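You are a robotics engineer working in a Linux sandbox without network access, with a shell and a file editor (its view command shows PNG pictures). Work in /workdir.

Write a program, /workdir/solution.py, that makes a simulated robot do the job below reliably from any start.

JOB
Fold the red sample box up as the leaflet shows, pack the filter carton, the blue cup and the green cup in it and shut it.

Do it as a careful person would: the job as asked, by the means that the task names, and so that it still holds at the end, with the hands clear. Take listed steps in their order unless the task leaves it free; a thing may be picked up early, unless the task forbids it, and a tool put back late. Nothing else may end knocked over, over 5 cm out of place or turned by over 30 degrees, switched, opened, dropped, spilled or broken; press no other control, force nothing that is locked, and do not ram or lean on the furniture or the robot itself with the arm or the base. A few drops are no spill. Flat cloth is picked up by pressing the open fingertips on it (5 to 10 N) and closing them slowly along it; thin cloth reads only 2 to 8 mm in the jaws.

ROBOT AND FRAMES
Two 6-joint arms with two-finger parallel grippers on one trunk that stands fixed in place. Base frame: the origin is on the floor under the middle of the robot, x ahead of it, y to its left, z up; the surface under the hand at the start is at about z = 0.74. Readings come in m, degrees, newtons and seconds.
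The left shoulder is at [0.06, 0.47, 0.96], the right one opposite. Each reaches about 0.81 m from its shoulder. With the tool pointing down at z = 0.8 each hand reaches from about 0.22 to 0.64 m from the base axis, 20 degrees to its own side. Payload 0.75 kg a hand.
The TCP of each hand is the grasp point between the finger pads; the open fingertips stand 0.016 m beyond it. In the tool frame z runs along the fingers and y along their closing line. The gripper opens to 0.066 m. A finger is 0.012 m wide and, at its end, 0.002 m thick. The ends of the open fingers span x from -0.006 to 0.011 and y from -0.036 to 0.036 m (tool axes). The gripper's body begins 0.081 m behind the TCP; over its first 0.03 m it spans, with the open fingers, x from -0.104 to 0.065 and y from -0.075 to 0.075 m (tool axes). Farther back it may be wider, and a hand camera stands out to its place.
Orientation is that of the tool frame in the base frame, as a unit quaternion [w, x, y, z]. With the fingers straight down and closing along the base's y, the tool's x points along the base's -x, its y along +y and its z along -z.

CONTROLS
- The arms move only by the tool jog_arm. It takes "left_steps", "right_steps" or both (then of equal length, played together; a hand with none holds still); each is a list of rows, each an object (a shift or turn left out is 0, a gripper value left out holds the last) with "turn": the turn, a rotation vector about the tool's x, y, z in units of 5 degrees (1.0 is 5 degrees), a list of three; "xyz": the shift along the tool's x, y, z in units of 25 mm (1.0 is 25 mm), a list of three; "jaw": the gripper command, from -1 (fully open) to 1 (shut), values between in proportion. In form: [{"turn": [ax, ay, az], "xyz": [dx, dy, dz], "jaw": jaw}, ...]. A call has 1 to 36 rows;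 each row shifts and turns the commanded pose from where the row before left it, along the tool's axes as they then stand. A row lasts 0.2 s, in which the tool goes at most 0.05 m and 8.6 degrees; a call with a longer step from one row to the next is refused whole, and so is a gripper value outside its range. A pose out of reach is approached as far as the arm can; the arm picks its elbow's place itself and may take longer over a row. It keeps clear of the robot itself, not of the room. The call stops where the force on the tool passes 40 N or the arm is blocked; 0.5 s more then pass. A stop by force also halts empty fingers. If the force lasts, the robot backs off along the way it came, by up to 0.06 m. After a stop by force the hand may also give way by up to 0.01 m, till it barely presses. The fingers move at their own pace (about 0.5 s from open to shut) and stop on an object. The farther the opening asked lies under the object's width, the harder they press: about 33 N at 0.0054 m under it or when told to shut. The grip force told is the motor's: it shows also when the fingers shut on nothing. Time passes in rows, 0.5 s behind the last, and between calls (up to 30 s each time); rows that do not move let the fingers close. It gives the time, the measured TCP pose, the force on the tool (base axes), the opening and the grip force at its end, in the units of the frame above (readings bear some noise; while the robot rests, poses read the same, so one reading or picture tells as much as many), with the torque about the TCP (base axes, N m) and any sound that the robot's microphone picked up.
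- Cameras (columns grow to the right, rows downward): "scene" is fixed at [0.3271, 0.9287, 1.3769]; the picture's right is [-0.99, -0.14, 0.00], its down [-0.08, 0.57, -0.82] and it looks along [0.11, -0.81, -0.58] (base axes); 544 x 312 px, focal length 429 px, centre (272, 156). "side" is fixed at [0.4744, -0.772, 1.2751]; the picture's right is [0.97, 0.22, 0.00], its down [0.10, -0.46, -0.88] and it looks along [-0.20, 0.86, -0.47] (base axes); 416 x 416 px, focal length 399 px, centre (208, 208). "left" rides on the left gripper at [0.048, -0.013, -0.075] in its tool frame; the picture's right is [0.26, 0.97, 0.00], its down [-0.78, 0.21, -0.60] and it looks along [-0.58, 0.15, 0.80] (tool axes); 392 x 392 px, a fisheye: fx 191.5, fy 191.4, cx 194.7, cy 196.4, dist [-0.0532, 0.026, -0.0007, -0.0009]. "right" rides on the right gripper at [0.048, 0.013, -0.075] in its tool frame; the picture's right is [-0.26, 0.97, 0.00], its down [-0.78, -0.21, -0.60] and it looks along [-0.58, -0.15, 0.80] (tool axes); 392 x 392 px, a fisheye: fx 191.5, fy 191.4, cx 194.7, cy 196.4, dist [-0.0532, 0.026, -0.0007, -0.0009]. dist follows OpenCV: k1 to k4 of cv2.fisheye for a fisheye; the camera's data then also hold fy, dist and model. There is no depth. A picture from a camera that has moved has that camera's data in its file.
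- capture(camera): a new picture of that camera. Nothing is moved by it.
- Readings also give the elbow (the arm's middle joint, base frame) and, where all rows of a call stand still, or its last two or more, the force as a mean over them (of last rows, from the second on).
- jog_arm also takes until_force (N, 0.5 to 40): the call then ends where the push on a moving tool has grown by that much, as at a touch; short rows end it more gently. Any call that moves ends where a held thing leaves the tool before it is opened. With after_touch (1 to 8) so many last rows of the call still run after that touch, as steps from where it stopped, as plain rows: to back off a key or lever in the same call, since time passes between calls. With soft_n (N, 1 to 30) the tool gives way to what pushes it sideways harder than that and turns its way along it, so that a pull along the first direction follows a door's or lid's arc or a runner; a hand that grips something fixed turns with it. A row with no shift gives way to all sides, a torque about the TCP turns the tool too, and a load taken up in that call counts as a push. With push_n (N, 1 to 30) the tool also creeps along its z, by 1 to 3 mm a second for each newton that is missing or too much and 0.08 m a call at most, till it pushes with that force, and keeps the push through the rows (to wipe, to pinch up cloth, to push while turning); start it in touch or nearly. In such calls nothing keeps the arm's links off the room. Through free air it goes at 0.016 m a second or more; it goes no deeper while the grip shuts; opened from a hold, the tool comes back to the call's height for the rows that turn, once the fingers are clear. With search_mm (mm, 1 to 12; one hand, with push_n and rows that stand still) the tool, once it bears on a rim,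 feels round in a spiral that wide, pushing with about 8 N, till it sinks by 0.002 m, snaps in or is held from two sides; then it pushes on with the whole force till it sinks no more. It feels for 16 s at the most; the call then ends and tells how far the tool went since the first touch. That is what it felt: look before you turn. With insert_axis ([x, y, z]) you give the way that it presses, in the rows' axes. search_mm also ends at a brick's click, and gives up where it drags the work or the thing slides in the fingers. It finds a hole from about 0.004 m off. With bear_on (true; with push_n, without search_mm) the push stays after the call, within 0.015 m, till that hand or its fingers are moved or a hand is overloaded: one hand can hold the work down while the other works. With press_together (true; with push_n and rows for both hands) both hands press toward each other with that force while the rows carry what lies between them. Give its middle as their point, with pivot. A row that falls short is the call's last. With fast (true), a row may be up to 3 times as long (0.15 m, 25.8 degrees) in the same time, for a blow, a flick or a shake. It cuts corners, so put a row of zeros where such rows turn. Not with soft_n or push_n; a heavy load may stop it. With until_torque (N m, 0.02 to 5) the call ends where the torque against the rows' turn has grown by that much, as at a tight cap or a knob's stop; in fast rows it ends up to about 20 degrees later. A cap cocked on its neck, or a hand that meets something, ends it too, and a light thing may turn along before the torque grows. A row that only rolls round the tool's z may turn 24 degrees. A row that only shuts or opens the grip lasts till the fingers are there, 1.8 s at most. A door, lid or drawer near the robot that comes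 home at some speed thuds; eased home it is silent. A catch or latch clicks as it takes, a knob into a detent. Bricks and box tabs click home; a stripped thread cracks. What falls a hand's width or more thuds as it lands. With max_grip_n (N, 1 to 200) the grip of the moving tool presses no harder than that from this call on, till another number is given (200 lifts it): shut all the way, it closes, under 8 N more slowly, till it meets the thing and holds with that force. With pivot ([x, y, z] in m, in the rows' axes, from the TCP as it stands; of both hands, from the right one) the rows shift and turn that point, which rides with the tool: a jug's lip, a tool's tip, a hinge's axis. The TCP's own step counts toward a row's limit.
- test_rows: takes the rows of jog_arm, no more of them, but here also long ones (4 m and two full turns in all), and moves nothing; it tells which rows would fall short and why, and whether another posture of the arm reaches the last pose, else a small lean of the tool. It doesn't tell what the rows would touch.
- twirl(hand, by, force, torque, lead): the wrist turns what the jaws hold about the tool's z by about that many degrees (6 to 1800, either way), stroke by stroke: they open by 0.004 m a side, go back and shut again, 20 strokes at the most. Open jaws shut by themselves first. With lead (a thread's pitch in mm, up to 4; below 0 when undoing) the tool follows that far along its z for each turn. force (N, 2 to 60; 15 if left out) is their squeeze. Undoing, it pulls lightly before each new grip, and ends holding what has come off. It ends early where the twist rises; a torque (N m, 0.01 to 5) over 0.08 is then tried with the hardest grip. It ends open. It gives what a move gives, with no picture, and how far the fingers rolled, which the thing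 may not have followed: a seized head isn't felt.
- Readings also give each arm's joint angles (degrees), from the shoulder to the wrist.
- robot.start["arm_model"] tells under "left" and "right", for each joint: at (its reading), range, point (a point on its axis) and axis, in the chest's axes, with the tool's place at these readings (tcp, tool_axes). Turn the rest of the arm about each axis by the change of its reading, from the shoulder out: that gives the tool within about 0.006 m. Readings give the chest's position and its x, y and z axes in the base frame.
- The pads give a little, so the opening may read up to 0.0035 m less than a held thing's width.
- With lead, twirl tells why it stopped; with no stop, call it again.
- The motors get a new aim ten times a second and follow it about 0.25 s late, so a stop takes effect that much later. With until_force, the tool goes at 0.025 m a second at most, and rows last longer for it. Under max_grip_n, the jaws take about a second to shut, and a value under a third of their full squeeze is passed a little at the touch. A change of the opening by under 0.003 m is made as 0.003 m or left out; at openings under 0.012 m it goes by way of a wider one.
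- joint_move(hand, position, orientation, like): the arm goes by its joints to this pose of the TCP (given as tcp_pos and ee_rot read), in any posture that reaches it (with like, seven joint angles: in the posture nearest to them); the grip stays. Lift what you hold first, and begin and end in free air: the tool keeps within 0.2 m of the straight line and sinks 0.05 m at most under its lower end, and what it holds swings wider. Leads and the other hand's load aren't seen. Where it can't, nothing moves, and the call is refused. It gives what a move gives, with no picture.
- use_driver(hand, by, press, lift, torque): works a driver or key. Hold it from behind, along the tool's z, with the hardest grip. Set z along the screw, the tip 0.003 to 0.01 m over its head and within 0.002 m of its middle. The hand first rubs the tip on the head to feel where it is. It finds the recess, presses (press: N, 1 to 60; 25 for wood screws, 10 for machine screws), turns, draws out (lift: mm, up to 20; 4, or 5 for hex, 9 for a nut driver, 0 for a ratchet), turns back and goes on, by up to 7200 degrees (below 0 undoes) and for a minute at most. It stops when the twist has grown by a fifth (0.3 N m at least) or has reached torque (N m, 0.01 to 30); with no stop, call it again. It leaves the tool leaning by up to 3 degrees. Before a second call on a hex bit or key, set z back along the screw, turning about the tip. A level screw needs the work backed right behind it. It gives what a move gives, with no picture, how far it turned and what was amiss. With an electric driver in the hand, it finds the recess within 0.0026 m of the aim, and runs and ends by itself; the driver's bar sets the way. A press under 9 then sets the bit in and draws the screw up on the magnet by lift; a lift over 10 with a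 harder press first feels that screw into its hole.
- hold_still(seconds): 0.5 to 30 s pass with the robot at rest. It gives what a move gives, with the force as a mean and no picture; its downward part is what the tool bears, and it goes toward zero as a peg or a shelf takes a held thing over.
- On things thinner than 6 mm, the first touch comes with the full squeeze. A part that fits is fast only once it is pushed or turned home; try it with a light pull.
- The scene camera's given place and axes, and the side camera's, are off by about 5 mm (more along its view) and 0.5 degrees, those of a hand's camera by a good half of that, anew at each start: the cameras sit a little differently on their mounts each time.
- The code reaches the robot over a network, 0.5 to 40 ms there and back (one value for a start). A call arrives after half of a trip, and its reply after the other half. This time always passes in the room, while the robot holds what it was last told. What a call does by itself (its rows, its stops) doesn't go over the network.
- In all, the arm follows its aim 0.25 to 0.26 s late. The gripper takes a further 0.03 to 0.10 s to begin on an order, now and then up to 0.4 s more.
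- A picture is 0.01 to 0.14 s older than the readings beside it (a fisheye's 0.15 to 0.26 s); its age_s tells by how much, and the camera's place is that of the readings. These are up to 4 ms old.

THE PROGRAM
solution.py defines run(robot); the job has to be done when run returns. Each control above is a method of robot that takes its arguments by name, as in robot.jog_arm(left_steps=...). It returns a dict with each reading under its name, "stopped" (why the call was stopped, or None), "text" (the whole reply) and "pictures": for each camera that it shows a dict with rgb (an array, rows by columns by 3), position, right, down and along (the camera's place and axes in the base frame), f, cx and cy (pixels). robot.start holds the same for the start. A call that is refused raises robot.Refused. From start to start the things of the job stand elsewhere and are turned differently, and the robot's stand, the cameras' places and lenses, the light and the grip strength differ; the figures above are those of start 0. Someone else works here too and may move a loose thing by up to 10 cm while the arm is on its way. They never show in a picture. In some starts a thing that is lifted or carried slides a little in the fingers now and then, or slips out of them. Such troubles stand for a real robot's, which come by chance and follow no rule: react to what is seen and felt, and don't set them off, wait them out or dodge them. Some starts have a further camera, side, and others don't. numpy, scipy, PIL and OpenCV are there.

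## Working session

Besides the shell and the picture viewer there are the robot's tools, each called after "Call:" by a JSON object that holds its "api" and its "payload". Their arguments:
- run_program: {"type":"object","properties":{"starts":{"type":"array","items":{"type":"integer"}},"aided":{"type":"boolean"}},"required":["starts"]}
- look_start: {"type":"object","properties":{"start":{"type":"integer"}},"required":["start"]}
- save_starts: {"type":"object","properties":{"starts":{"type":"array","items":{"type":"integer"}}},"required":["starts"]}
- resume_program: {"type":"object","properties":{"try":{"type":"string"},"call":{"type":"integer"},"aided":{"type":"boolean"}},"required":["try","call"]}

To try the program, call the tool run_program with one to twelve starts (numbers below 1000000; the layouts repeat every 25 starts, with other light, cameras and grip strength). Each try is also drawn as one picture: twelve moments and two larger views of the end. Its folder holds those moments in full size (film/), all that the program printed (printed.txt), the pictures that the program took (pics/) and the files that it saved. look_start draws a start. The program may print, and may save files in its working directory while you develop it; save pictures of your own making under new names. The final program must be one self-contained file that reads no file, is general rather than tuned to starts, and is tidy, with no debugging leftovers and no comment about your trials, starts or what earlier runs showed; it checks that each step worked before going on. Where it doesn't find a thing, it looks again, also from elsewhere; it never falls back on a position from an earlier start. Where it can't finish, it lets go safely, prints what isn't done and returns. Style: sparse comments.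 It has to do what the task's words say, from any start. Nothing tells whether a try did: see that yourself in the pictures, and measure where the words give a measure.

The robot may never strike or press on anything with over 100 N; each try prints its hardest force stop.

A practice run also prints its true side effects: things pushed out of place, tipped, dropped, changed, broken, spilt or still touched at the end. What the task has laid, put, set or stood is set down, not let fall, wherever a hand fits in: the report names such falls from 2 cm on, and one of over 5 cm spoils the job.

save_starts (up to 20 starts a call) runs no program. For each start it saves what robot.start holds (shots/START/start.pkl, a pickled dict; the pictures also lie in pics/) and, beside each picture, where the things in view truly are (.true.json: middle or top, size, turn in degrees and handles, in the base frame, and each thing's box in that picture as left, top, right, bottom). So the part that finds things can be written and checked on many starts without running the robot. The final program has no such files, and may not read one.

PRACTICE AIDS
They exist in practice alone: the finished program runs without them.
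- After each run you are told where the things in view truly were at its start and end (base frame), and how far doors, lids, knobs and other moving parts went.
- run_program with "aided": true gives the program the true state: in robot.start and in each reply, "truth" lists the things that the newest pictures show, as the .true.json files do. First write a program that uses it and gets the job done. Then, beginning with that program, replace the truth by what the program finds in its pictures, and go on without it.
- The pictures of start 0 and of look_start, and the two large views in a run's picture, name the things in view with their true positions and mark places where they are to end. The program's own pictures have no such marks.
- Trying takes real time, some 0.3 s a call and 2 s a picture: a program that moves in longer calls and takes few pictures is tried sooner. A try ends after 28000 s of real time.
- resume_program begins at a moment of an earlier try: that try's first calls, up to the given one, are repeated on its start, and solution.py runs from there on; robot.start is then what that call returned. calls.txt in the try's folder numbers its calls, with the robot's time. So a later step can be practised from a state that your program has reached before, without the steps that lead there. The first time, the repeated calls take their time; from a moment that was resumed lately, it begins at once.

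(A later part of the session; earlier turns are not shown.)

```bash
cd /workdir; ls; ls runs | tail -5; wc -l src/*.py; W=230 ./L . 067 | head -330
```

```text
L
__pycache__
go
log.txt
mk
off.py
old
pics
runs
shots
show.py
solution.py
src
start0
t10.py
t11.py
t12.py
t13.py
t14.py
t15.py
t16.py
t17.py
t18.py
t19.py
t20.py
t21.py
t22.py
t23.py
t24.py
t25.py
t26.py
t27.py
t28.py
t29.py
t30.py
t31.py
t32.py
t33.py
t34.py
t35.py
t7.py
t8.py
t9.py
tl.py
v
x1.py
x10.py
x2.py
x3.py
x4.py
x5.py
x6.py
x7.py
x8.py
x9.py
065_start7
066_start15
067_start10
067_start15
067_start7
  181 src/a_base.py
  140 src/b_box.py
  189 src/c_arm.py
   63 src/d_map.py
  218 src/e_robot.py
  574 src/g_job.py
   91 src/z_dev.py
 1456 total
== 067_start10
align left
align right
cal [330.0, -110.0, -15.0] [333.5, -95.7, -12.9] [1.7, 1.8, 0.7, 2.7, 1.4, 1.6, 1.7, 1.8, 1.3, 0.8, 1.7, 1.8]
cal [330.0, -110.0, -15.0] [333.6, -95.6, -12.9] [1.7, 1.8, 0.7, 2.5, 1.4, 1.6, 1.7, 1.8, 1.2, 0.9, 1.9, 1.9]
gauge [0.6, 3.4, 0.1] [[-0.1, -0.0, -0.1, 1.4, 0.1, 0.1, -1.2, 0.6, 0.3, -0.2, 0.2, -0.0, 0.6, 2.8, -0.1, -0.1, -0.3, -0.1], [-1.0, 0.1, 0.4, 3.7, -0.9, -2.6, 1.2, -0.6, 1.6, -0.1, -0.3, -0.0, -1.0, -0.7, 3.8, 0.1, 0.2, 0.0]]
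STEP 0 move the green cup aside
choice right [(320, -490), np.int64(0), 0, 0, 0] 15
[90] got r aim [222.5, -301.6, 23.2] err [-0.8, -1.7, -1.5] F [-3.0, -0.0, 5.0] w 45.7 
[97] down r aim [74.8, -387.5, 8.0] err [-1.6, 0.2, -0.8] F [0.0, -0.0, 4.0] w 42.9 
[102] done 
STEP 1 move the blue cup aside
choice right [(410, -510), np.int64(0), 0, 0, 0] 15
[114] got r aim [17.5, -211.9, 23.2] err [-0.9, -1.5, -1.6] F [-3.0, -5.0, 3.0] w 36.0 
[123] down r aim [167.0, -386.9, 8.0] err [-1.6, 0.1, -1.4] F [1.0, -1.0, 4.0] w 34.0 
[128] done 
STEP 2 move the filter carton aside
choice left [(340, 300), np.int64(0), 0, 0, 22] 15
[139] got l aim [51.4, 215.1, 32.4] err [-0.3, 0.2, -0.4] F [8.0, -4.0, -0.0] w 40.5 
STOP stopped in row 7 (left hand): the held thing left the tool; the commanded pose is now the measured one
TROUBLE move the filter carton aside stopped in row 7 (left hand): the held thing left the tool; the commanded pose is now the measured one
align left
choice left [(340, 300), np.int64(0), 0, 0, 12] 15
[166] got l aim [41.7, 242.3, 29.8] err [0.3, 0.4, -0.3] F [-5.0, 3.0, 3.0] w 38.2 
[175] down l aim [-82.1, 387.0, 15.0] err [-0.0, 0.1, 0.1] F [1.0, -0.0, 4.0] w 38.2 
[181] done 
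STEP 3 bring the blank within reach
choice left [(0, 110, 3.0), -50, 15, 0] 30
choice right [(90, -110, 3.0), -75, 15, 0] 29.2
[191] dragged l aim [-0.6, 109.4, 4.6] err [0.6, 1.2, -0.2] F [4.0, -0.0, 4.0] w 0.0 r aim [88.0, -105.9, 3.9] err [4.1, -8.1, 0.8] F [-7.0, -11.0, 18.0] w 0.0 
[194] done 
STEP 4 fold the left side
choice right [0, 1] 18.4
[211] pressed r aim [0.0, 87.2, 3.0] err [-0.3, -1.4, 0.9] F [1.0, 4.0, 30.0] w 55.9 
[217] spanned r aim [0.0, 87.2, 3.0] err [-0.3, -1.7, 0.9] F [-3.0, -6.0, 29.0] w 52.9 
[224] lifted r aim [-0.0, 87.2, 3.0] err [-0.8, -12.1, -14.8] F [5.0, 8.0, -3.0] w 0.0 sL=2 box [0.0, 8.0, 0.0]
[236] prised 
TROUBLE fold the left side the side slipped off the fingertip
align right
choice right [0, 1] 19.2
[256] pressed r aim [-0.0, 87.2, 3.0] err [-0.2, 0.1, 0.8] F [-4.0, -5.0, 26.0] w 55.4 
[262] spanned r aim [-0.0, 87.2, 3.0] err [-0.0, 1.1, 0.8] F [-4.0, -10.0, 27.0] w 51.7  box [0.0, 3.0, 0.0]
[269] lifted r aim [-0.0, 87.2, 3.0] err [-0.9, 0.2, -1.2] F [5.0, 7.0, 10.0] w 45.1 sL=39
[282] prised sL=15
choice right [(0, -45, 3.0), -100, 35, 90] 30
[304] over l aim [-0.0, 61.7, 28.6] err [1.7, 1.7, 1.3] F [-10.0, 20.0, 8.0] w 30.3 feL=-3 sL=137 beL=-3
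[321] done feL=-1 sL=82 beL=-1
STEP 5 fold the right side
choice right [0, -1] 30
[339] pressed r aim [0.0, -87.2, 3.0] err [-1.6, -2.1, 0.8] F [-2.0, -2.0, 38.0] w 55.8 
[345] spanned r aim [0.0, -87.2, 3.0] err [-1.6, -0.3, 1.0] F [-4.0, -2.0, 34.0] w 50.4 
[352] lifted r aim [-0.0, -87.2, 3.0] err [-6.6, -6.3, -11.2] F [-5.0, -7.0, 4.0] w 11.1 sR=5 box [-3.0, -16.0, -1.0]
[364] prised 
TROUBLE fold the right side the side slipped off the fingertip
align right
choice right [0, -1] 30
[386] pressed r aim [-0.0, -87.2, 3.0] err [0.4, 0.1, 0.9] F [-4.0, -3.0, 32.0] w 55.5 
[392] spanned r aim [-0.0, -87.2, 3.0] err [0.8, 0.3, 0.9] F [-4.0, -5.0, 34.0] w 51.4 
[399] lifted r aim [-0.0, -87.2, 3.0] err [0.6, -2.0, -1.5] F [-1.0, -2.0, 17.0] w 45.1 sR=46
[411] prised sR=24
choice left [(0, 45, 3.0), -25, 35, 0] 11.2
[435] over r aim [-0.0, -61.7, 28.6] err [2.1, -0.8, -0.2] F [-6.0, -10.0, 13.0] w 30.4 feR=-8 sR=140 beR=-8
[452] done feR=-5 sR=84 beR=-5
STEP 6 fold a front ear
choice left [105, 1] 22.8
choice right [(110, -10, 3.0), -50, 15, 0] 30
align left
[477] clamped l aim [-99.0, 98.2, 46.6] err [-0.3, -0.1, -0.2] F [3.0, -5.0, -1.0] w 1.9 sL=81
[484] over l aim [-29.3, 74.4, 33.1] err [6.0, 3.1, -0.5] F [-1.0, 7.0, 2.0] w 1.9 r aim [110.0, -11.0, 4.4] err [0.7, 2.9, 0.2] F [-5.0, -4.0, 20.0] w 0.0 feL=147 sL=81 box [1.0, 3.0, -1.0]
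[504] done feL=87
STEP 7 fold a back ear
choice left [105, -1] -2.5
choice right [(0, -20, 3.0), -100, 25, -90] 17.7
[527] clamped l aim [99.0, 98.6, 46.5] err [-1.0, 0.3, -2.0] F [-5.0, 5.0, -2.0] w 1.9 
[534] over l aim [29.3, 74.7, 33.2] err [2.9, 1.3, -1.6] F [-7.0, 9.0, 1.0] w 1.9 r aim [-0.0, -20.0, 3.8] err [2.2, 1.8, 0.2] F [-3.0, -5.0, 19.0] w 0.0 beL=145
[554] done beL=86
STEP 8 fold a back ear
choice right [90, 1] 30
choice left [(-10, 0, 3.0), -50, 35, -90] 7.8
[576] clamped r aim [103.1, -99.6, 45.9] err [0.7, 0.2, 0.3] F [3.0, 1.0, -2.0] w 1.9 feL=96 sL=86
[583] over r aim [29.3, -72.9, 32.3] err [1.5, -0.5, 0.3] F [7.0, 8.0, -6.0] w 1.9 l aim [-9.9, -2.2, 4.1] err [-2.3, -1.7, -0.5] F [-1.0, -0.0, 19.0] w 0.0 beR=144
[603] done feL=88 sL=83 beR=86
STEP 9 fold a front ear
choice right [90, -1] 17.6
choice left [(110, 50, 3.0), -75, 45, 0] 8.9
[632] clamped r aim [-103.1, -99.3, 45.9] err [-0.8, -0.6, -1.9] F [-1.0, -2.0, 4.0] w 1.9 
[639] over r aim [-29.3, -72.7, 32.1] err [1.7, 0.4, -2.0] F [6.0, 4.0, -3.0] w 1.9 l aim [108.9, 50.9, 6.9] err [1.1, -0.4, -0.6] F [-4.0, 6.0, 19.0] w 0.0 feR=146
[659] done feR=87
STEP 10 lock the front wall
[674] clamped r aim [-0.0, -93.9, 29.4] err [-0.8, 0.4, -1.2] F [2.0, 2.0, 7.0] w 1.9 
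[690] under l aim [-145.0, 74.0, 3.8] err [1.9, -0.1, 0.1] F [-6.0, 2.0, 5.0] w 66.0 front=1 back=2 lid=1 tilt 3 0.7
choice right [(25, -40, 3.0), -75, 15, 90] 11.6
[706] raised l aim [-62.3, 44.0, 93.7] err [0.8, 4.6, -1.2] F [-17.0, 10.0, 1.0] w 66.0 r aim [23.3, -38.7, 3.5] err [0.1, -1.2, 0.2] F [-2.0, -4.0, 29.0] w 0.0 feL=89 front=88 top=5 inner=4 back=0 feR=89 lid=0
[719] roll l aim [-98.5, 44.0, 90.6] err [0.2, 0.8, 2.7] F [-10.0, 8.0, 2.0] w 49.9 feL=87 front=70 top=2 inner=2 feR=87
[722] roll l aim [-53.7, 44.0, 95.6] err [-0.1, 2.7, 0.2] F [-14.0, 9.0, 1.0] w 49.6 feL=91 front=91 top=8 inner=6 feR=90
[723] roll l aim [-41.2, 44.0, 90.6] err [-0.2, 2.9, 0.7] F [-14.0, 8.0, 3.0] w 49.6 feL=98 front=91 top=17 inner=13 feR=102
[724] roll l aim [-33.4, 44.0, 81.4] err [1.7, 3.0, 2.6] F [-11.0, 6.0, 6.0] w 50.1 top=32
[726] roll l aim [-26.7, 44.0, 67.6] err [2.2, 2.7, 3.5] F [-9.0, 7.0, 7.0] w 50.4 feL=98 top=52 feR=98
[727] roll l aim [-22.6, 44.0, 48.1] err [0.1, 3.1, 0.6] F [-11.0, 9.0, 5.0] w 50.3 feL=93 front=87 sL=89 top=86 feR=93 sR=89
[728] roll l aim [-22.9, 44.0, 32.4] err [-1.1, 1.7, 1.3] F [-13.0, 9.0, 6.0] w 47.5 feL=90 sL=90 top=98 inner=23 feR=90 sR=90
[729] roll l aim [-27.2, 44.0, 20.3] err [-0.0, 0.1, 3.0] F [-16.0, 9.0, 7.0] w 44.7 front=88 inner=37
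[730] roll l aim [-31.6, 44.0, 16.3] err [0.8, 0.3, 2.5] F [20.0, -10.0, -0.0] w 38.2 inner=46
[731] roll l aim [-36.5, 44.0, 12.9] err [1.8, 0.4, 3.6] F [23.0, -11.0, -1.0] w 33.3 inner=52
[732] roll l aim [-40.4, 44.0, 10.9] err [1.1, 0.7, 3.6] F [17.0, -7.0, -2.0] w 29.0 inner=59
[734] pinched l aim [-40.4, 44.0, 10.9] err [-0.8, 0.5, 4.1] F [-4.0, 5.0, 1.0] w 18.4 sL=89 top=84 inner=81 sR=89
[735] rock l aim [-65.6, 44.0, 9.0] err [-3.5, 0.3, 5.1] F [11.0, -8.0, 2.0] w 9.2 front=90 sL=88 top=71 inner=109 sR=88
HEARD click, click
[736] rock l aim [-65.6, 44.0, 9.0] err [0.1, 0.3, 5.9] F [-21.0, 13.0, 8.0] w 8.4 top=80 inner=100
[738] rock l aim [-65.6, 44.0, 9.0] err [1.3, 0.3, 4.4] F [20.0, -10.0, -3.0] w 9.5 
[739] rock l aim [-65.6, 44.0, 9.0] err [-0.1, 0.4, 5.0] F [-20.0, 13.0, 7.0] w 8.4 
[753] done sL=89 inner=99 sR=89
STEP 11 raise the back wall
[768] clamped l aim [-61.3, 45.5, 32.7] err [0.6, 0.0, 1.6] F [-18.0, 10.0, 4.0] w 8.4 top=81
choice right [-30, 1] 30
[784] clamped r aim [242.2, -45.0, 89.8] err [0.1, 0.2, -2.8] F [-0.0, -2.0, 5.0] w 1.9  box [-2.0, 3.0, 0.0] tilt 15 0.8
[790] up r aim [64.0, -45.0, 192.5] err [3.4, 1.7, 0.1] F [3.0, -7.0, 0.0] w 1.9 beL=89 back=81 lid=11 flap=-2
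[805] done beL=86 back=39 lid=0 flap=0
STEP 12 fold a wing
choice right [60, 1, 55] 30
[824] clamped r aim [183.1, -126.9, 98.0] err [0.8, 0.7, -0.6] F [4.0, 2.0, -0.0] w 1.9 
[831] over r aim [125.4, -57.2, 125.7] err [4.1, -0.6, -1.4] F [1.0, -16.0, 1.0] w 1.9 top=82 back=52 wR=144 lid=2 flap=-7
[850] done back=39 wR=86 lid=0 flap=-1
STEP 13 fold a wing
choice right [70, 1, 55] 25.0
[872] clamped r aim [181.0, 132.5, 96.4] err [0.1, -0.9, -1.5] F [-1.0, 14.0, 0.0] w 1.9 back=38
[879] over r aim [125.2, 57.2, 125.7] err [1.0, -0.4, -0.1] F [-7.0, 12.0, -5.0] w 1.9 inner=98 back=52 wL=143 lid=2 flap=-2 tilt 1 0.7
[899] done back=39 wL=85 lid=0
STEP 14 fold the flap
choice right [-15, 1] 25.4
[919] clamped r aim [225.4, -29.8, 132.4] err [0.0, 0.0, -0.6] F [8.0, 10.0, 0.0] w 1.9 
[924] over r aim [187.9, -30.0, 98.1] err [0.4, -1.4, 1.2] F [1.0, -11.0, 4.0] w 1.9 back=29 lid=2 flap=116
[939] done back=33 lid=0 flap=68
STEP 15 pack the filter carton
choice left [array([367.48151254, -14.1009727 , 740.        ]), np.float64(-54.90367130931514), 0, 15, 12] 15
[969] got l aim [-256.5, 201.2, 30.4] err [-2.2, -0.6, -2.8] F [2.0, -1.0, 3.0] w 38.5 inner=97
[982] down l aim [12.0, 44.0, 18.0] err [-0.7, 0.9, 0.4] F [-2.0, 0.0, 4.0] w 37.9 
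[988] done 
STEP 16 pack the blue cup
choice right [array([321.13215302, -24.671539  , 740.        ]), np.float64(35.09632869068486), 0, 0, 0] 13.0
[1002] got r aim [443.2, -203.3, 23.2] err [-0.5, 1.7, 1.0] F [-1.0, -1.0, 1.0] w 35.7 
[1018] down r aim [-6.0, 0.0, 11.0] err [-0.3, -0.7, 1.6] F [-1.0, 1.0, 6.0] w 34.0 back=29 beR=86 lid=-1 flap=69 box [-12.0, 284.0, -22.0] tilt 8 0.8
align left
choice right [array([311.32453452, 271.28612164, 740.        ]), np.float64(12.096328690684857), 0, 0, 0] -42.1
[1036] got r aim [281.1, -48.7, 23.2] err [1.1, -1.7, -0.9] F [-3.0, 3.0, -0.0] w 35.8 flap=67 tilt 2 0.7
[1052] down r aim [147.7, -92.4, 9.8] err [6.9, -4.8, -3.6] F [-16.0, 9.0, 5.0] w 34.7 flap=70 box [33.0, 94.0, -13.0] tilt 3 0.7
choice right [array([349.7811853 , 372.41603018, 740.        ]), np.float64(-1.9036713093151434), 0, 0, 0] -42.1
align right
[1078] got r aim [270.8, -87.6, 23.2] err [2.7, -1.5, -2.0] F [-20.0, 5.0, 3.0] w 36.0 back=30 flap=66
[1099] down r aim [267.5, -85.0, 9.3] err [5.6, -3.3, 2.2] F [-3.0, 1.0, 2.0] w 34.0 back=29 tilt 8 0.8
File "solution.py", line 1461, in test File "solution.py", line 1430, in work File "solution.py", line 1365, in ensure raise Failed(what) <run_path>.Failed: pack the blue cup
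END 735 1107.7 real 512
== 067_start15
align left
align right
cal [330.0, -210.0, 3.0] [319.4, -192.9, 2.2] [2.1, 1.4, 1.5, 58.1, 2.2, 41.9, 1.5, 1.0, 0.5, 0.8, 2.1, 1.3]
cal [330.0, -210.0, 3.0] [319.4, -193.1, 2.2] [0.8, 0.6, 1.5, 2.9, 1.8, 1.6, 1.5, 1.1, 0.6, 0.8, 2.0, 1.3]
gauge [-4.6, 1.9, 0.2] [[0.6, -0.1, -0.1, -0.6, 3.6, 1.0, 1.2, 0.9, -0.5, -0.1, 0.1, 0.0, -0.1, 0.4, 1.1, -0.0, -0.4, -0.3], [0.5, 0.0, 0.2, 0.3, -0.2, 2.6, -1.2, -0.9, 0.7, -0.1, -0.2, 0.0, -5.5, -0.9, 2.1, -0.1, -0.4, 0.0]]
STEP 0 move the blue cup aside
[72] done 
STEP 1 move the green cup aside
choice right [(410, -510), np.int64(0), 0, -15, 0] 15
[82] got r aim [-58.8, -224.9, 7.0] err [-1.1, 0.1, -1.2] F [-2.0, -0.0, 2.0] w 46.5 
[90] down r aim [78.2, -320.2, 8.0] err [-0.9, 1.0, 1.7] F [3.0, -1.0, 10.0] w 42.7 
[96] done 
STEP 2 move the filter carton aside
choice left [(340, 300), np.int64(0), 0, 0, 0] 15
[107] got l aim [25.3, 328.7, 26.2] err [-0.6, 0.3, 0.1] F [2.0, -3.0, -0.0] w 35.3 
[112] down l aim [39.8, 491.9, 11.0] err [0.2, -0.2, -0.3] F [1.0, -2.0, 5.0] w 35.3 
[118] done 
STEP 3 bring the blank within reach
choice left [(0, 110, 3.0), -100, 35, 0] 25.3
choice right [(90, -110, 3.0), -75, 15, 0] 29.3
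[131] dragged l aim [1.8, 110.0, 6.7] err [-3.7, 0.2, -1.1] F [-13.0, 8.0, 14.0] w 0.0 r aim [86.4, -106.5, 4.2] err [7.2, -7.0, 0.6] F [7.0, 1.0, 6.0] w 0.0  box [3.0, -10.0, 1.0]
[134] done 
STEP 4 fold the left side
choice right [0, 1] 21.0
[151] pressed r aim [0.0, 87.2, 3.0] err [-0.6, 0.5, 1.3] F [-4.0, -7.0, 26.0] w 55.6 
[156] spanned r aim [0.0, 87.2, 3.0] err [-0.4, 0.6, 1.3] F [-4.0, -5.0, 26.0] w 52.5  box [0.0, 2.0, 0.0]
[164] lifted r aim [0.0, 87.2, 3.0] err [-1.8, -0.7, -0.8] F [6.0, 7.0, 7.0] w 45.8 sL=39 box [0.0, -2.0, 1.0]
[176] prised sL=15
choice right [(0, -45, 3.0), -100, 35, 90] 30
[198] over l aim [-0.0, 61.7, 28.6] err [-0.9, 2.7, -3.0] F [-9.0, 20.0, 11.0] w 30.8 sL=140 feL=-9 beL=-9
[215] done sL=84 feL=-6 beL=-5
STEP 5 fold the right side
choice right [0, -1] 30
[231] pressed r aim [0.0, -87.2, 3.0] err [-1.1, -0.9, 0.6] F [-10.0, -7.0, 29.0] w 55.6 
STOP stopped in row 1 (right hand): the force on the tool passed its limit at 40 N (the readings are from after the stop); the commanded pose is now the me
TROUBLE fold the right side stopped in row 1 (right hand): the force on the tool passed its limit at 40 N (the readings are from after the stop); the commanded pose is now the measured one
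choice right [0, 1] 29.0
[254] pressed r aim [-0.0, -87.2, 3.0] err [-0.1, -0.2, 0.7] F [-2.0, -2.0, 30.0] w 55.6 
[260] spanned r aim [-0.0, -87.2, 3.0] err [-0.1, 0.9, 0.9] F [-4.0, -4.0, 27.0] w 51.1 
[268] lifted r aim [-0.0, -87.2, 3.0] err [0.2, -1.0, -1.3] F [-5.0, -6.0, 19.0] w 45.5 sR=40
[280] prised sR=20
choice left [(0, 45, 3.0), -25, 25, 0] 11.8
[303] over r aim [-0.0, -61.7, 28.6] err [1.3, -0.3, 0.6] F [-6.0, -10.0, 13.0] w 30.1 sR=139 beR=-6 feR=-7
[320] done sR=84 beR=-0 feR=-0
STEP 6 fold a front ear
choice left [105, 1] 24.9
choice right [(110, -10, 3.0), -50, 15, 0] 30
align left
[346] clamped l aim [-98.8, 99.5, 46.5] err [-0.7, 2.0, -2.5] F [2.0, -6.0, -1.0] w 2.1 sL=83 feL=-7 lid=1
[353] over l aim [-29.3, 73.1, 32.4] err [2.9, 2.5, -1.5] F [-3.0, 11.0, 1.0] w 2.1 r aim [110.0, -10.0, 4.4] err [-0.4, 0.6, 0.5] F [-8.0, -7.0, 23.0] w 0.0 sL=82 feL=146 box [1.0, 2.0, -1.0]
[373] done sL=83 feL=87
STEP 7 fold a back ear
choice left [105, -1] 2.1
choice right [(0, -20, 3.0), -100, 25, -90] 17.5
align left
[394] clamped l aim [98.8, 100.2, 46.4] err [-0.4, -0.6, -0.4] F [6.0, -8.0, -0.0] w 1.8 beL=-4
[401] over l aim [29.3, 73.5, 32.6] err [-1.1, -0.1, -0.8] F [-13.0, 16.0, 5.0] w 1.8 r aim [0.0, -21.0, 3.8] err [0.9, 1.6, 0.2] F [-3.0, -5.0, 20.0] w 0.0 beL=146
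[421] done beL=87
STEP 8 fold a back ear
choice right [90, 1] 30
choice left [(-10, 0, 3.0), -50, 35, -90] 8.8
[446] clamped r aim [103.3, -96.3, 46.2] err [0.4, 0.3, 0.1] F [4.0, 3.0, -2.0] w 1.8 sL=90 feL=104 lid=0
[453] over r aim [29.3, -73.2, 32.4] err [-1.4, 1.3, 0.1] F [7.0, 7.0, -5.0] w 1.8 l aim [-13.9, -1.4, 4.1] err [1.5, -1.3, -0.4] F [-5.0, 7.0, 22.0] w 0.0 beR=145
[473] done sL=85 feL=87 beR=86
STEP 9 fold a front ear
choice right [90, -1] 18.2
choice left [(0, 20, 3.0), -100, 35, -90] 9.2
[494] clamped r aim [-103.3, -96.2, 46.2] err [0.8, 0.1, -0.3] F [-1.0, -3.0, 4.0] w 1.8 feR=1
[501] over r aim [-29.3, -73.2, 32.4] err [-0.6, 0.1, -0.7] F [3.0, 3.0, 1.0] w 2.1 l aim [-0.1, 21.0, 4.1] err [1.7, -0.3, -0.6] F [-2.0, 5.0, 20.0] w 0.0 sR=85 feR=145
[521] done sR=84 feR=87
STEP 10 lock the front wall
TIGHT left -4.3
[538] clamped r aim [-4.5, -95.4, 45.5] err [1.7, 2.0, 1.4] F [-3.0, -3.0, 1.0] w 1.8  box [1.0, 2.0, 0.0]
[558] under l aim [-145.0, 74.0, 3.8] err [0.5, -0.5, -1.5] F [-5.0, 2.0, 5.0] w 65.8 front=1 back=1 box [-3.0, -4.0, 1.0] tilt 2 0.7
choice right [(25, -40, 3.0), -75, 15, 90] 11.1
[574] raised l aim [-62.3, 44.0, 93.7] err [0.4, 3.7, -2.5] F [-15.0, 8.0, 1.0] w 66.1 r aim [24.4, -34.6, 3.5] err [-0.9, 0.4, 0.6] F [-2.0, -5.0, 27.0] w 0.0 feL=90 front=89 top=5 inner=4 back=0 feR=90
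[587] roll l aim [-98.5, 44.0, 90.6] err [0.1, 0.0, 5.1] F [-10.0, 8.0, 1.0] w 49.7 feL=87 front=71 top=2 inner=2 feR=87
[590] roll l aim [-53.7, 44.0, 95.6] err [0.4, 3.1, 2.0] F [-13.0, 8.0, 0.0] w 49.3 feL=90 front=91 top=9 inner=7 feR=91
[591] roll l aim [-41.2, 44.0, 90.6] err [0.5, 3.0, 2.0] F [-14.0, 8.0, 3.0] w 49.3 feL=98 top=19 inner=13 feR=97
[592] roll l aim [-33.4, 44.0, 81.4] err [2.0, 3.1, 4.1] F [-9.0, 6.0, 6.0] w 49.7 sL=84 top=33 sR=84
[594] roll l aim [-26.7, 44.0, 67.6] err [2.4, 2.8, 4.3] F [-8.0, 6.0, 7.0] w 50.0 feL=97 top=52 feR=96
[595] roll l aim [-22.6, 44.0, 48.1] err [0.4, 2.8, 2.1] F [-10.0, 8.0, 6.0] w 50.0 sL=88 feL=94 front=88 top=84 sR=88 feR=94
[596] roll l aim [-22.9, 44.0, 32.4] err [-0.2, 1.0, 2.7] F [-13.0, 9.0, 7.0] w 47.3 sL=90 feL=90 front=88 top=98 inner=20 sR=90 feR=90
[597] roll l aim [-27.2, 44.0, 20.3] err [0.7, -0.7, 5.2] F [-13.0, 9.0, 6.0] w 44.4 inner=34
[598] roll l aim [-31.6, 44.0, 16.3] err [1.0, -0.3, 5.1] F [16.0, -8.0, 1.0] w 38.8 front=88 inner=42
[599] roll l aim [-36.5, 44.0, 12.9] err [0.6, -0.4, 4.9] F [21.0, -11.0, -2.0] w 33.3 inner=51
[600] roll l aim [-40.4, 44.0, 10.9] err [1.3, -0.3, 5.9] F [20.0, -10.0, -1.0] w 29.0 inner=56
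[602] pinched l aim [-40.4, 44.0, 10.9] err [-0.2, -0.2, 5.9] F [2.0, 1.0, 0.0] w 20.3 top=92 inner=69
[603] rock l aim [-65.6, 44.0, 9.0] err [-3.4, 0.3, 7.3] F [8.0, -6.0, 3.0] w 13.3 sL=88 front=89 top=73 inner=99 sR=88
[604] rock l aim [-65.6, 44.0, 9.0] err [0.6, -0.1, 8.1] F [-20.0, 12.0, 8.0] w 13.3 feL=91 front=90 top=70 inner=102 feR=91 box [2.0, 0.0, 0.0]
[606] rock l aim [-65.6, 44.0, 9.0] err [-0.8, 0.2, 6.3] F [14.0, -9.0, 0.0] w 9.1 feL=90 top=70 inner=110 feR=90 box [2.0, 0.0, 0.0]
HEARD click, click
[607] rock l aim [-65.6, 44.0, 9.0] err [0.9, 0.1, 6.7] F [-19.0, 10.0, 6.0] w 8.4 top=80 inner=101 box [2.0, 0.0, 0.0]
[620] done front=90 inner=100
STEP 11 raise the back wall
align left
[636] clamped l aim [-61.3, 45.5, 32.7] err [0.6, -0.4, 0.6] F [7.0, -4.0, 1.0] w 8.4 inner=100
choice right [-30, 1] 30
[650] clamped r aim [242.1, -45.0, 90.0] err [-1.7, 0.7, -3.6] F [0.0, -0.0, 3.0] w 1.8 back=-1 box [-3.0, 2.0, 0.0] tilt 16 0.8
[657] up r aim [63.8, -45.0, 192.5] err [3.0, -0.1, 0.0] F [4.0, -11.0, 3.0] w 1.8 beL=89 back=81 lid=12 flap=-2
[672] done beL=87 back=39 lid=0 flap=0
STEP 12 fold a wing
choice right [60, 1, 55] 30
[688] clamped r aim [183.0, -126.9, 98.1] err [0.1, 0.2, 1.5] F [4.0, 6.0, -3.0] w 1.8 wR=1
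[695] over r aim [125.2, -57.2, 125.7] err [4.1, -0.6, -1.0] F [1.0, -17.0, 3.0] w 1.8 back=51 wR=145 lid=4
[714] done back=39 wR=87 lid=0
STEP 13 fold a wing
choice right [70, 1, 55] 24.3
[733] clamped r aim [180.7, 132.5, 96.8] err [-0.6, -1.0, 0.0] F [-1.0, -1.0, -1.0] w 1.8 
[740] over r aim [125.2, 57.2, 125.7] err [1.1, -0.9, 1.8] F [-8.0, 13.0, -5.0] w 1.8 front=90 top=80 back=53 wL=143 lid=2 flap=-5 tilt 1 0.7
[759] done front=90 back=39 wL=86 lid=0 flap=-1
STEP 14 fold the flap
choice right [-15, 1] 25.3
[776] clamped r aim [225.5, -29.8, 132.3] err [0.0, 0.3, -0.2] F [-1.0, 2.0, -0.0] w 1.8 
[782] over r aim [188.1, -30.0, 97.9] err [-0.9, 0.5, 1.3] F [0.0, -12.0, 4.0] w 1.8 lid=2 flap=116
[796] done back=32 lid=1 flap=68
STEP 15 pack the filter carton
choice left [array([368.52231128, -13.23734293, 740.        ]), np.float64(-55.76198163538095), 0, 15, 12] 15
[822] got l aim [-260.0, 196.5, 30.4] err [-1.4, -0.7, -0.8] F [4.0, 1.0, -1.0] w 38.1 inner=99 back=33
[835] down l aim [12.0, 44.0, 18.0] err [-1.2, 1.6, -0.8] F [2.0, -1.0, 7.0] w 37.8 
[840] done 
STEP 16 pack the blue cup
choice right [array([322.01980753, -23.11241993, 740.        ]), np.float64(34.23801836461905), 0, 0, 0] 14.6
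[855] got r aim [371.4, -214.6, 23.2] err [-0.2, 1.4, 0.2] F [-2.0, -2.0, 2.0] w 37.1 
[869] down r aim [-6.0, 0.0, 11.0] err [0.8, 0.1, 0.5] F [-1.0, 3.0, 4.0] w 35.0 back=35 box [21.0, 180.0, 2.0]
align left
choice right [array([342.84875394, 157.76674497, 740.        ]), np.float64(36.23801836461905), -30, 42, 0] -1.6
align right
[892] got r aim [129.2, -127.6, 22.1] err [-0.5, -0.7, -1.4] F [-4.0, 4.0, -2.0] w 35.7 back=34
[903] down r aim [-6.0, -0.0, 11.0] err [-0.4, -1.1, -0.5] F [12.0, -15.0, 6.0] w 34.3 back=35 box [7.0, 6.0, 3.0]
[908] done lid=-0
STEP 17 pack the green cup
choice right [array([318.14606144, 119.7220101 , 740.        ]), np.float64(38.23801836461905), -90, 42, 0] 15
[925] got r aim [521.7, -450.7, 22.1] err [-0.2, 0.6, 0.4] F [-0.0, -2.0, 3.0] w 45.8 
[943] down r aim [11.0, -51.0, 11.0] err [-1.8, 6.2, 13.4] F [8.0, -10.0, 14.0] w 43.0 sR=89 box [0.0, 2.0, 0.0]
[950] done beR=84
STEP 18 shut the lid
[965] clamped l aim [-61.3, 45.5, 32.7] err [0.6, -0.1, 0.7] F [10.0, 2.0, -2.0] w 8.4 inner=99 box [1.0, -2.0, 0.0]
[991] wedged r aim [83.8, -30.0, 141.9] err [3.1, 1.3, 6.1] F [5.0, 14.0, 4.0] w 21.0 beL=88 top=81 back=78 lid=9 flap=129
[1002] alone r aim [44.7, -30.0, 141.1] err [-1.0, 1.9, 5.8] F [0.0, 8.0, 0.0] w 21.3 beL=90 inner=98 back=90 beR=90 lid=12 flap=132
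[1011] down r aim [-46.0, -29.8, 74.0] err [-1.4, -0.1, 0.4] F [1.0, -4.0, 0.0] w 21.7 lid=77 flap=134 box [1.0, -2.0, 1.0]
choice left [-70, 40, 0] 19.0
[1021] let go l aim [-12.5, 50.0, 74.5] err [-3.1, -2.6, -6.4] F [1.0, -0.0, 4.0] w 0.0 back=90 wL=87 wR=87 lid=81 flap=96 box [8.0, -3.0, 9.0]
[1026] home l aim [-18.4, 56.5, 70.8] err [-0.3, -0.4, -0.6] F [1.0, -1.0, -7.0] w 0.0 sL=89 back=88 lid=92 flap=88 box [8.0, -3.0, 9.0]
[1029] done back=87
END 660 1029.2 real 489
== 067_start7
align left
align right
cal [355.0, -115.0, -6.0] [356.4, -102.9, -8.1] [1.9, 1.2, 1.3, 2.5, 2.8, 1.1, 1.2, 0.8, 1.3, 0.9, 1.2, 1.0]
cal [355.0, -115.0, -6.0] [356.3, -102.8, -8.1] [1.8, 1.3, 1.3, 2.5, 2.9, 1.1, 1.1, 0.8, 1.2, 0.9, 1.1, 1.1]
gauge [-1.7, 3.2, -0.1] [[-0.0, 0.4, 0.1, 1.2, 1.2, 0.2, -0.2, 0.3, 0.8, 0.3, -0.4, -0.0, 1.3, -0.9, -2.0, 0.2, -0.3, 0.0], [-0.2, -0.1, -0.0, 1.9, -0.3, 1.7, 0.2, -0.3, -0.1, 0.1, 0.0, -0.0, -3.5, -1.9, 2.0, 0.1, -0.2, 0.2]]
STEP 0 move the green cup aside
choice right [(320, -490), np.int64(0), 0, 0, 0] 15
[78] got r aim [142.3, -252.5, 23.2] err [0.5, -0.0, -0.2] F [5.0, 2.0, -0.0] w 45.7 
[83] down r aim [18.5, -388.5, 8.0] err [-0.6, 0.5, -0.3] F [2.0, 1.0, 4.0] w 42.8 
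[88] done 
STEP 1 move the blue cup aside
choice right [(410, -510), np.int64(0), 0, 0, 0] 15
[97] got r aim [-9.0, -242.6, 23.2] err [0.8, -0.3, 0.7] F [-3.0, -1.0, 3.0] w 34.9 
[103] down r aim [110.4, -395.6, 8.0] err [0.0, 0.0, -0.4] F [2.0, 0.0, 7.0] w 33.5 
[108] done 
STEP 2 move the filter carton aside
choice left [(340, 300), np.int64(0), 0, 0, 0] 15
[120] got l aim [-42.1, 281.2, 26.2] err [-0.2, 0.3, -1.5] F [-4.0, 4.0, 3.0] w 35.6 
[127] down l aim [-72.8, 396.5, 11.0] err [-0.7, 0.1, -0.6] F [-1.0, 2.0, 5.0] w 35.6 
[133] done 
STEP 3 bring the blank within reach
choice left [(0, 110, 3.0), -50, 15, 0] 30
choice right [(90, -110, 3.0), -75, 15, 0] 30
[146] dragged l aim [0.4, 110.0, 3.8] err [-0.9, 0.1, 1.0] F [-1.0, 8.0, 13.0] w 0.0 r aim [88.9, -107.0, 4.0] err [2.3, -5.9, 0.5] F [-4.0, -10.0, 16.0] w 0.0  box [3.0, 0.0, -1.0]
[149] done 
STEP 4 fold the left side
choice right [0, 1] 17.6
[166] pressed r aim [-0.0, 87.2, 3.0] err [-1.2, -0.3, 1.1] F [0.0, 1.0, 28.0] w 54.7 
[172] spanned r aim [-0.0, 87.2, 3.0] err [-1.0, 0.9, 1.1] F [1.0, 4.0, 26.0] w 50.4  box [0.0, 2.0, 0.0]
[179] lifted r aim [0.0, 87.2, 3.0] err [-4.2, -8.0, -13.5] F [7.0, 8.0, -3.0] w 6.1 sL=4 box [-1.0, 7.0, 1.0]
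[191] prised 
```

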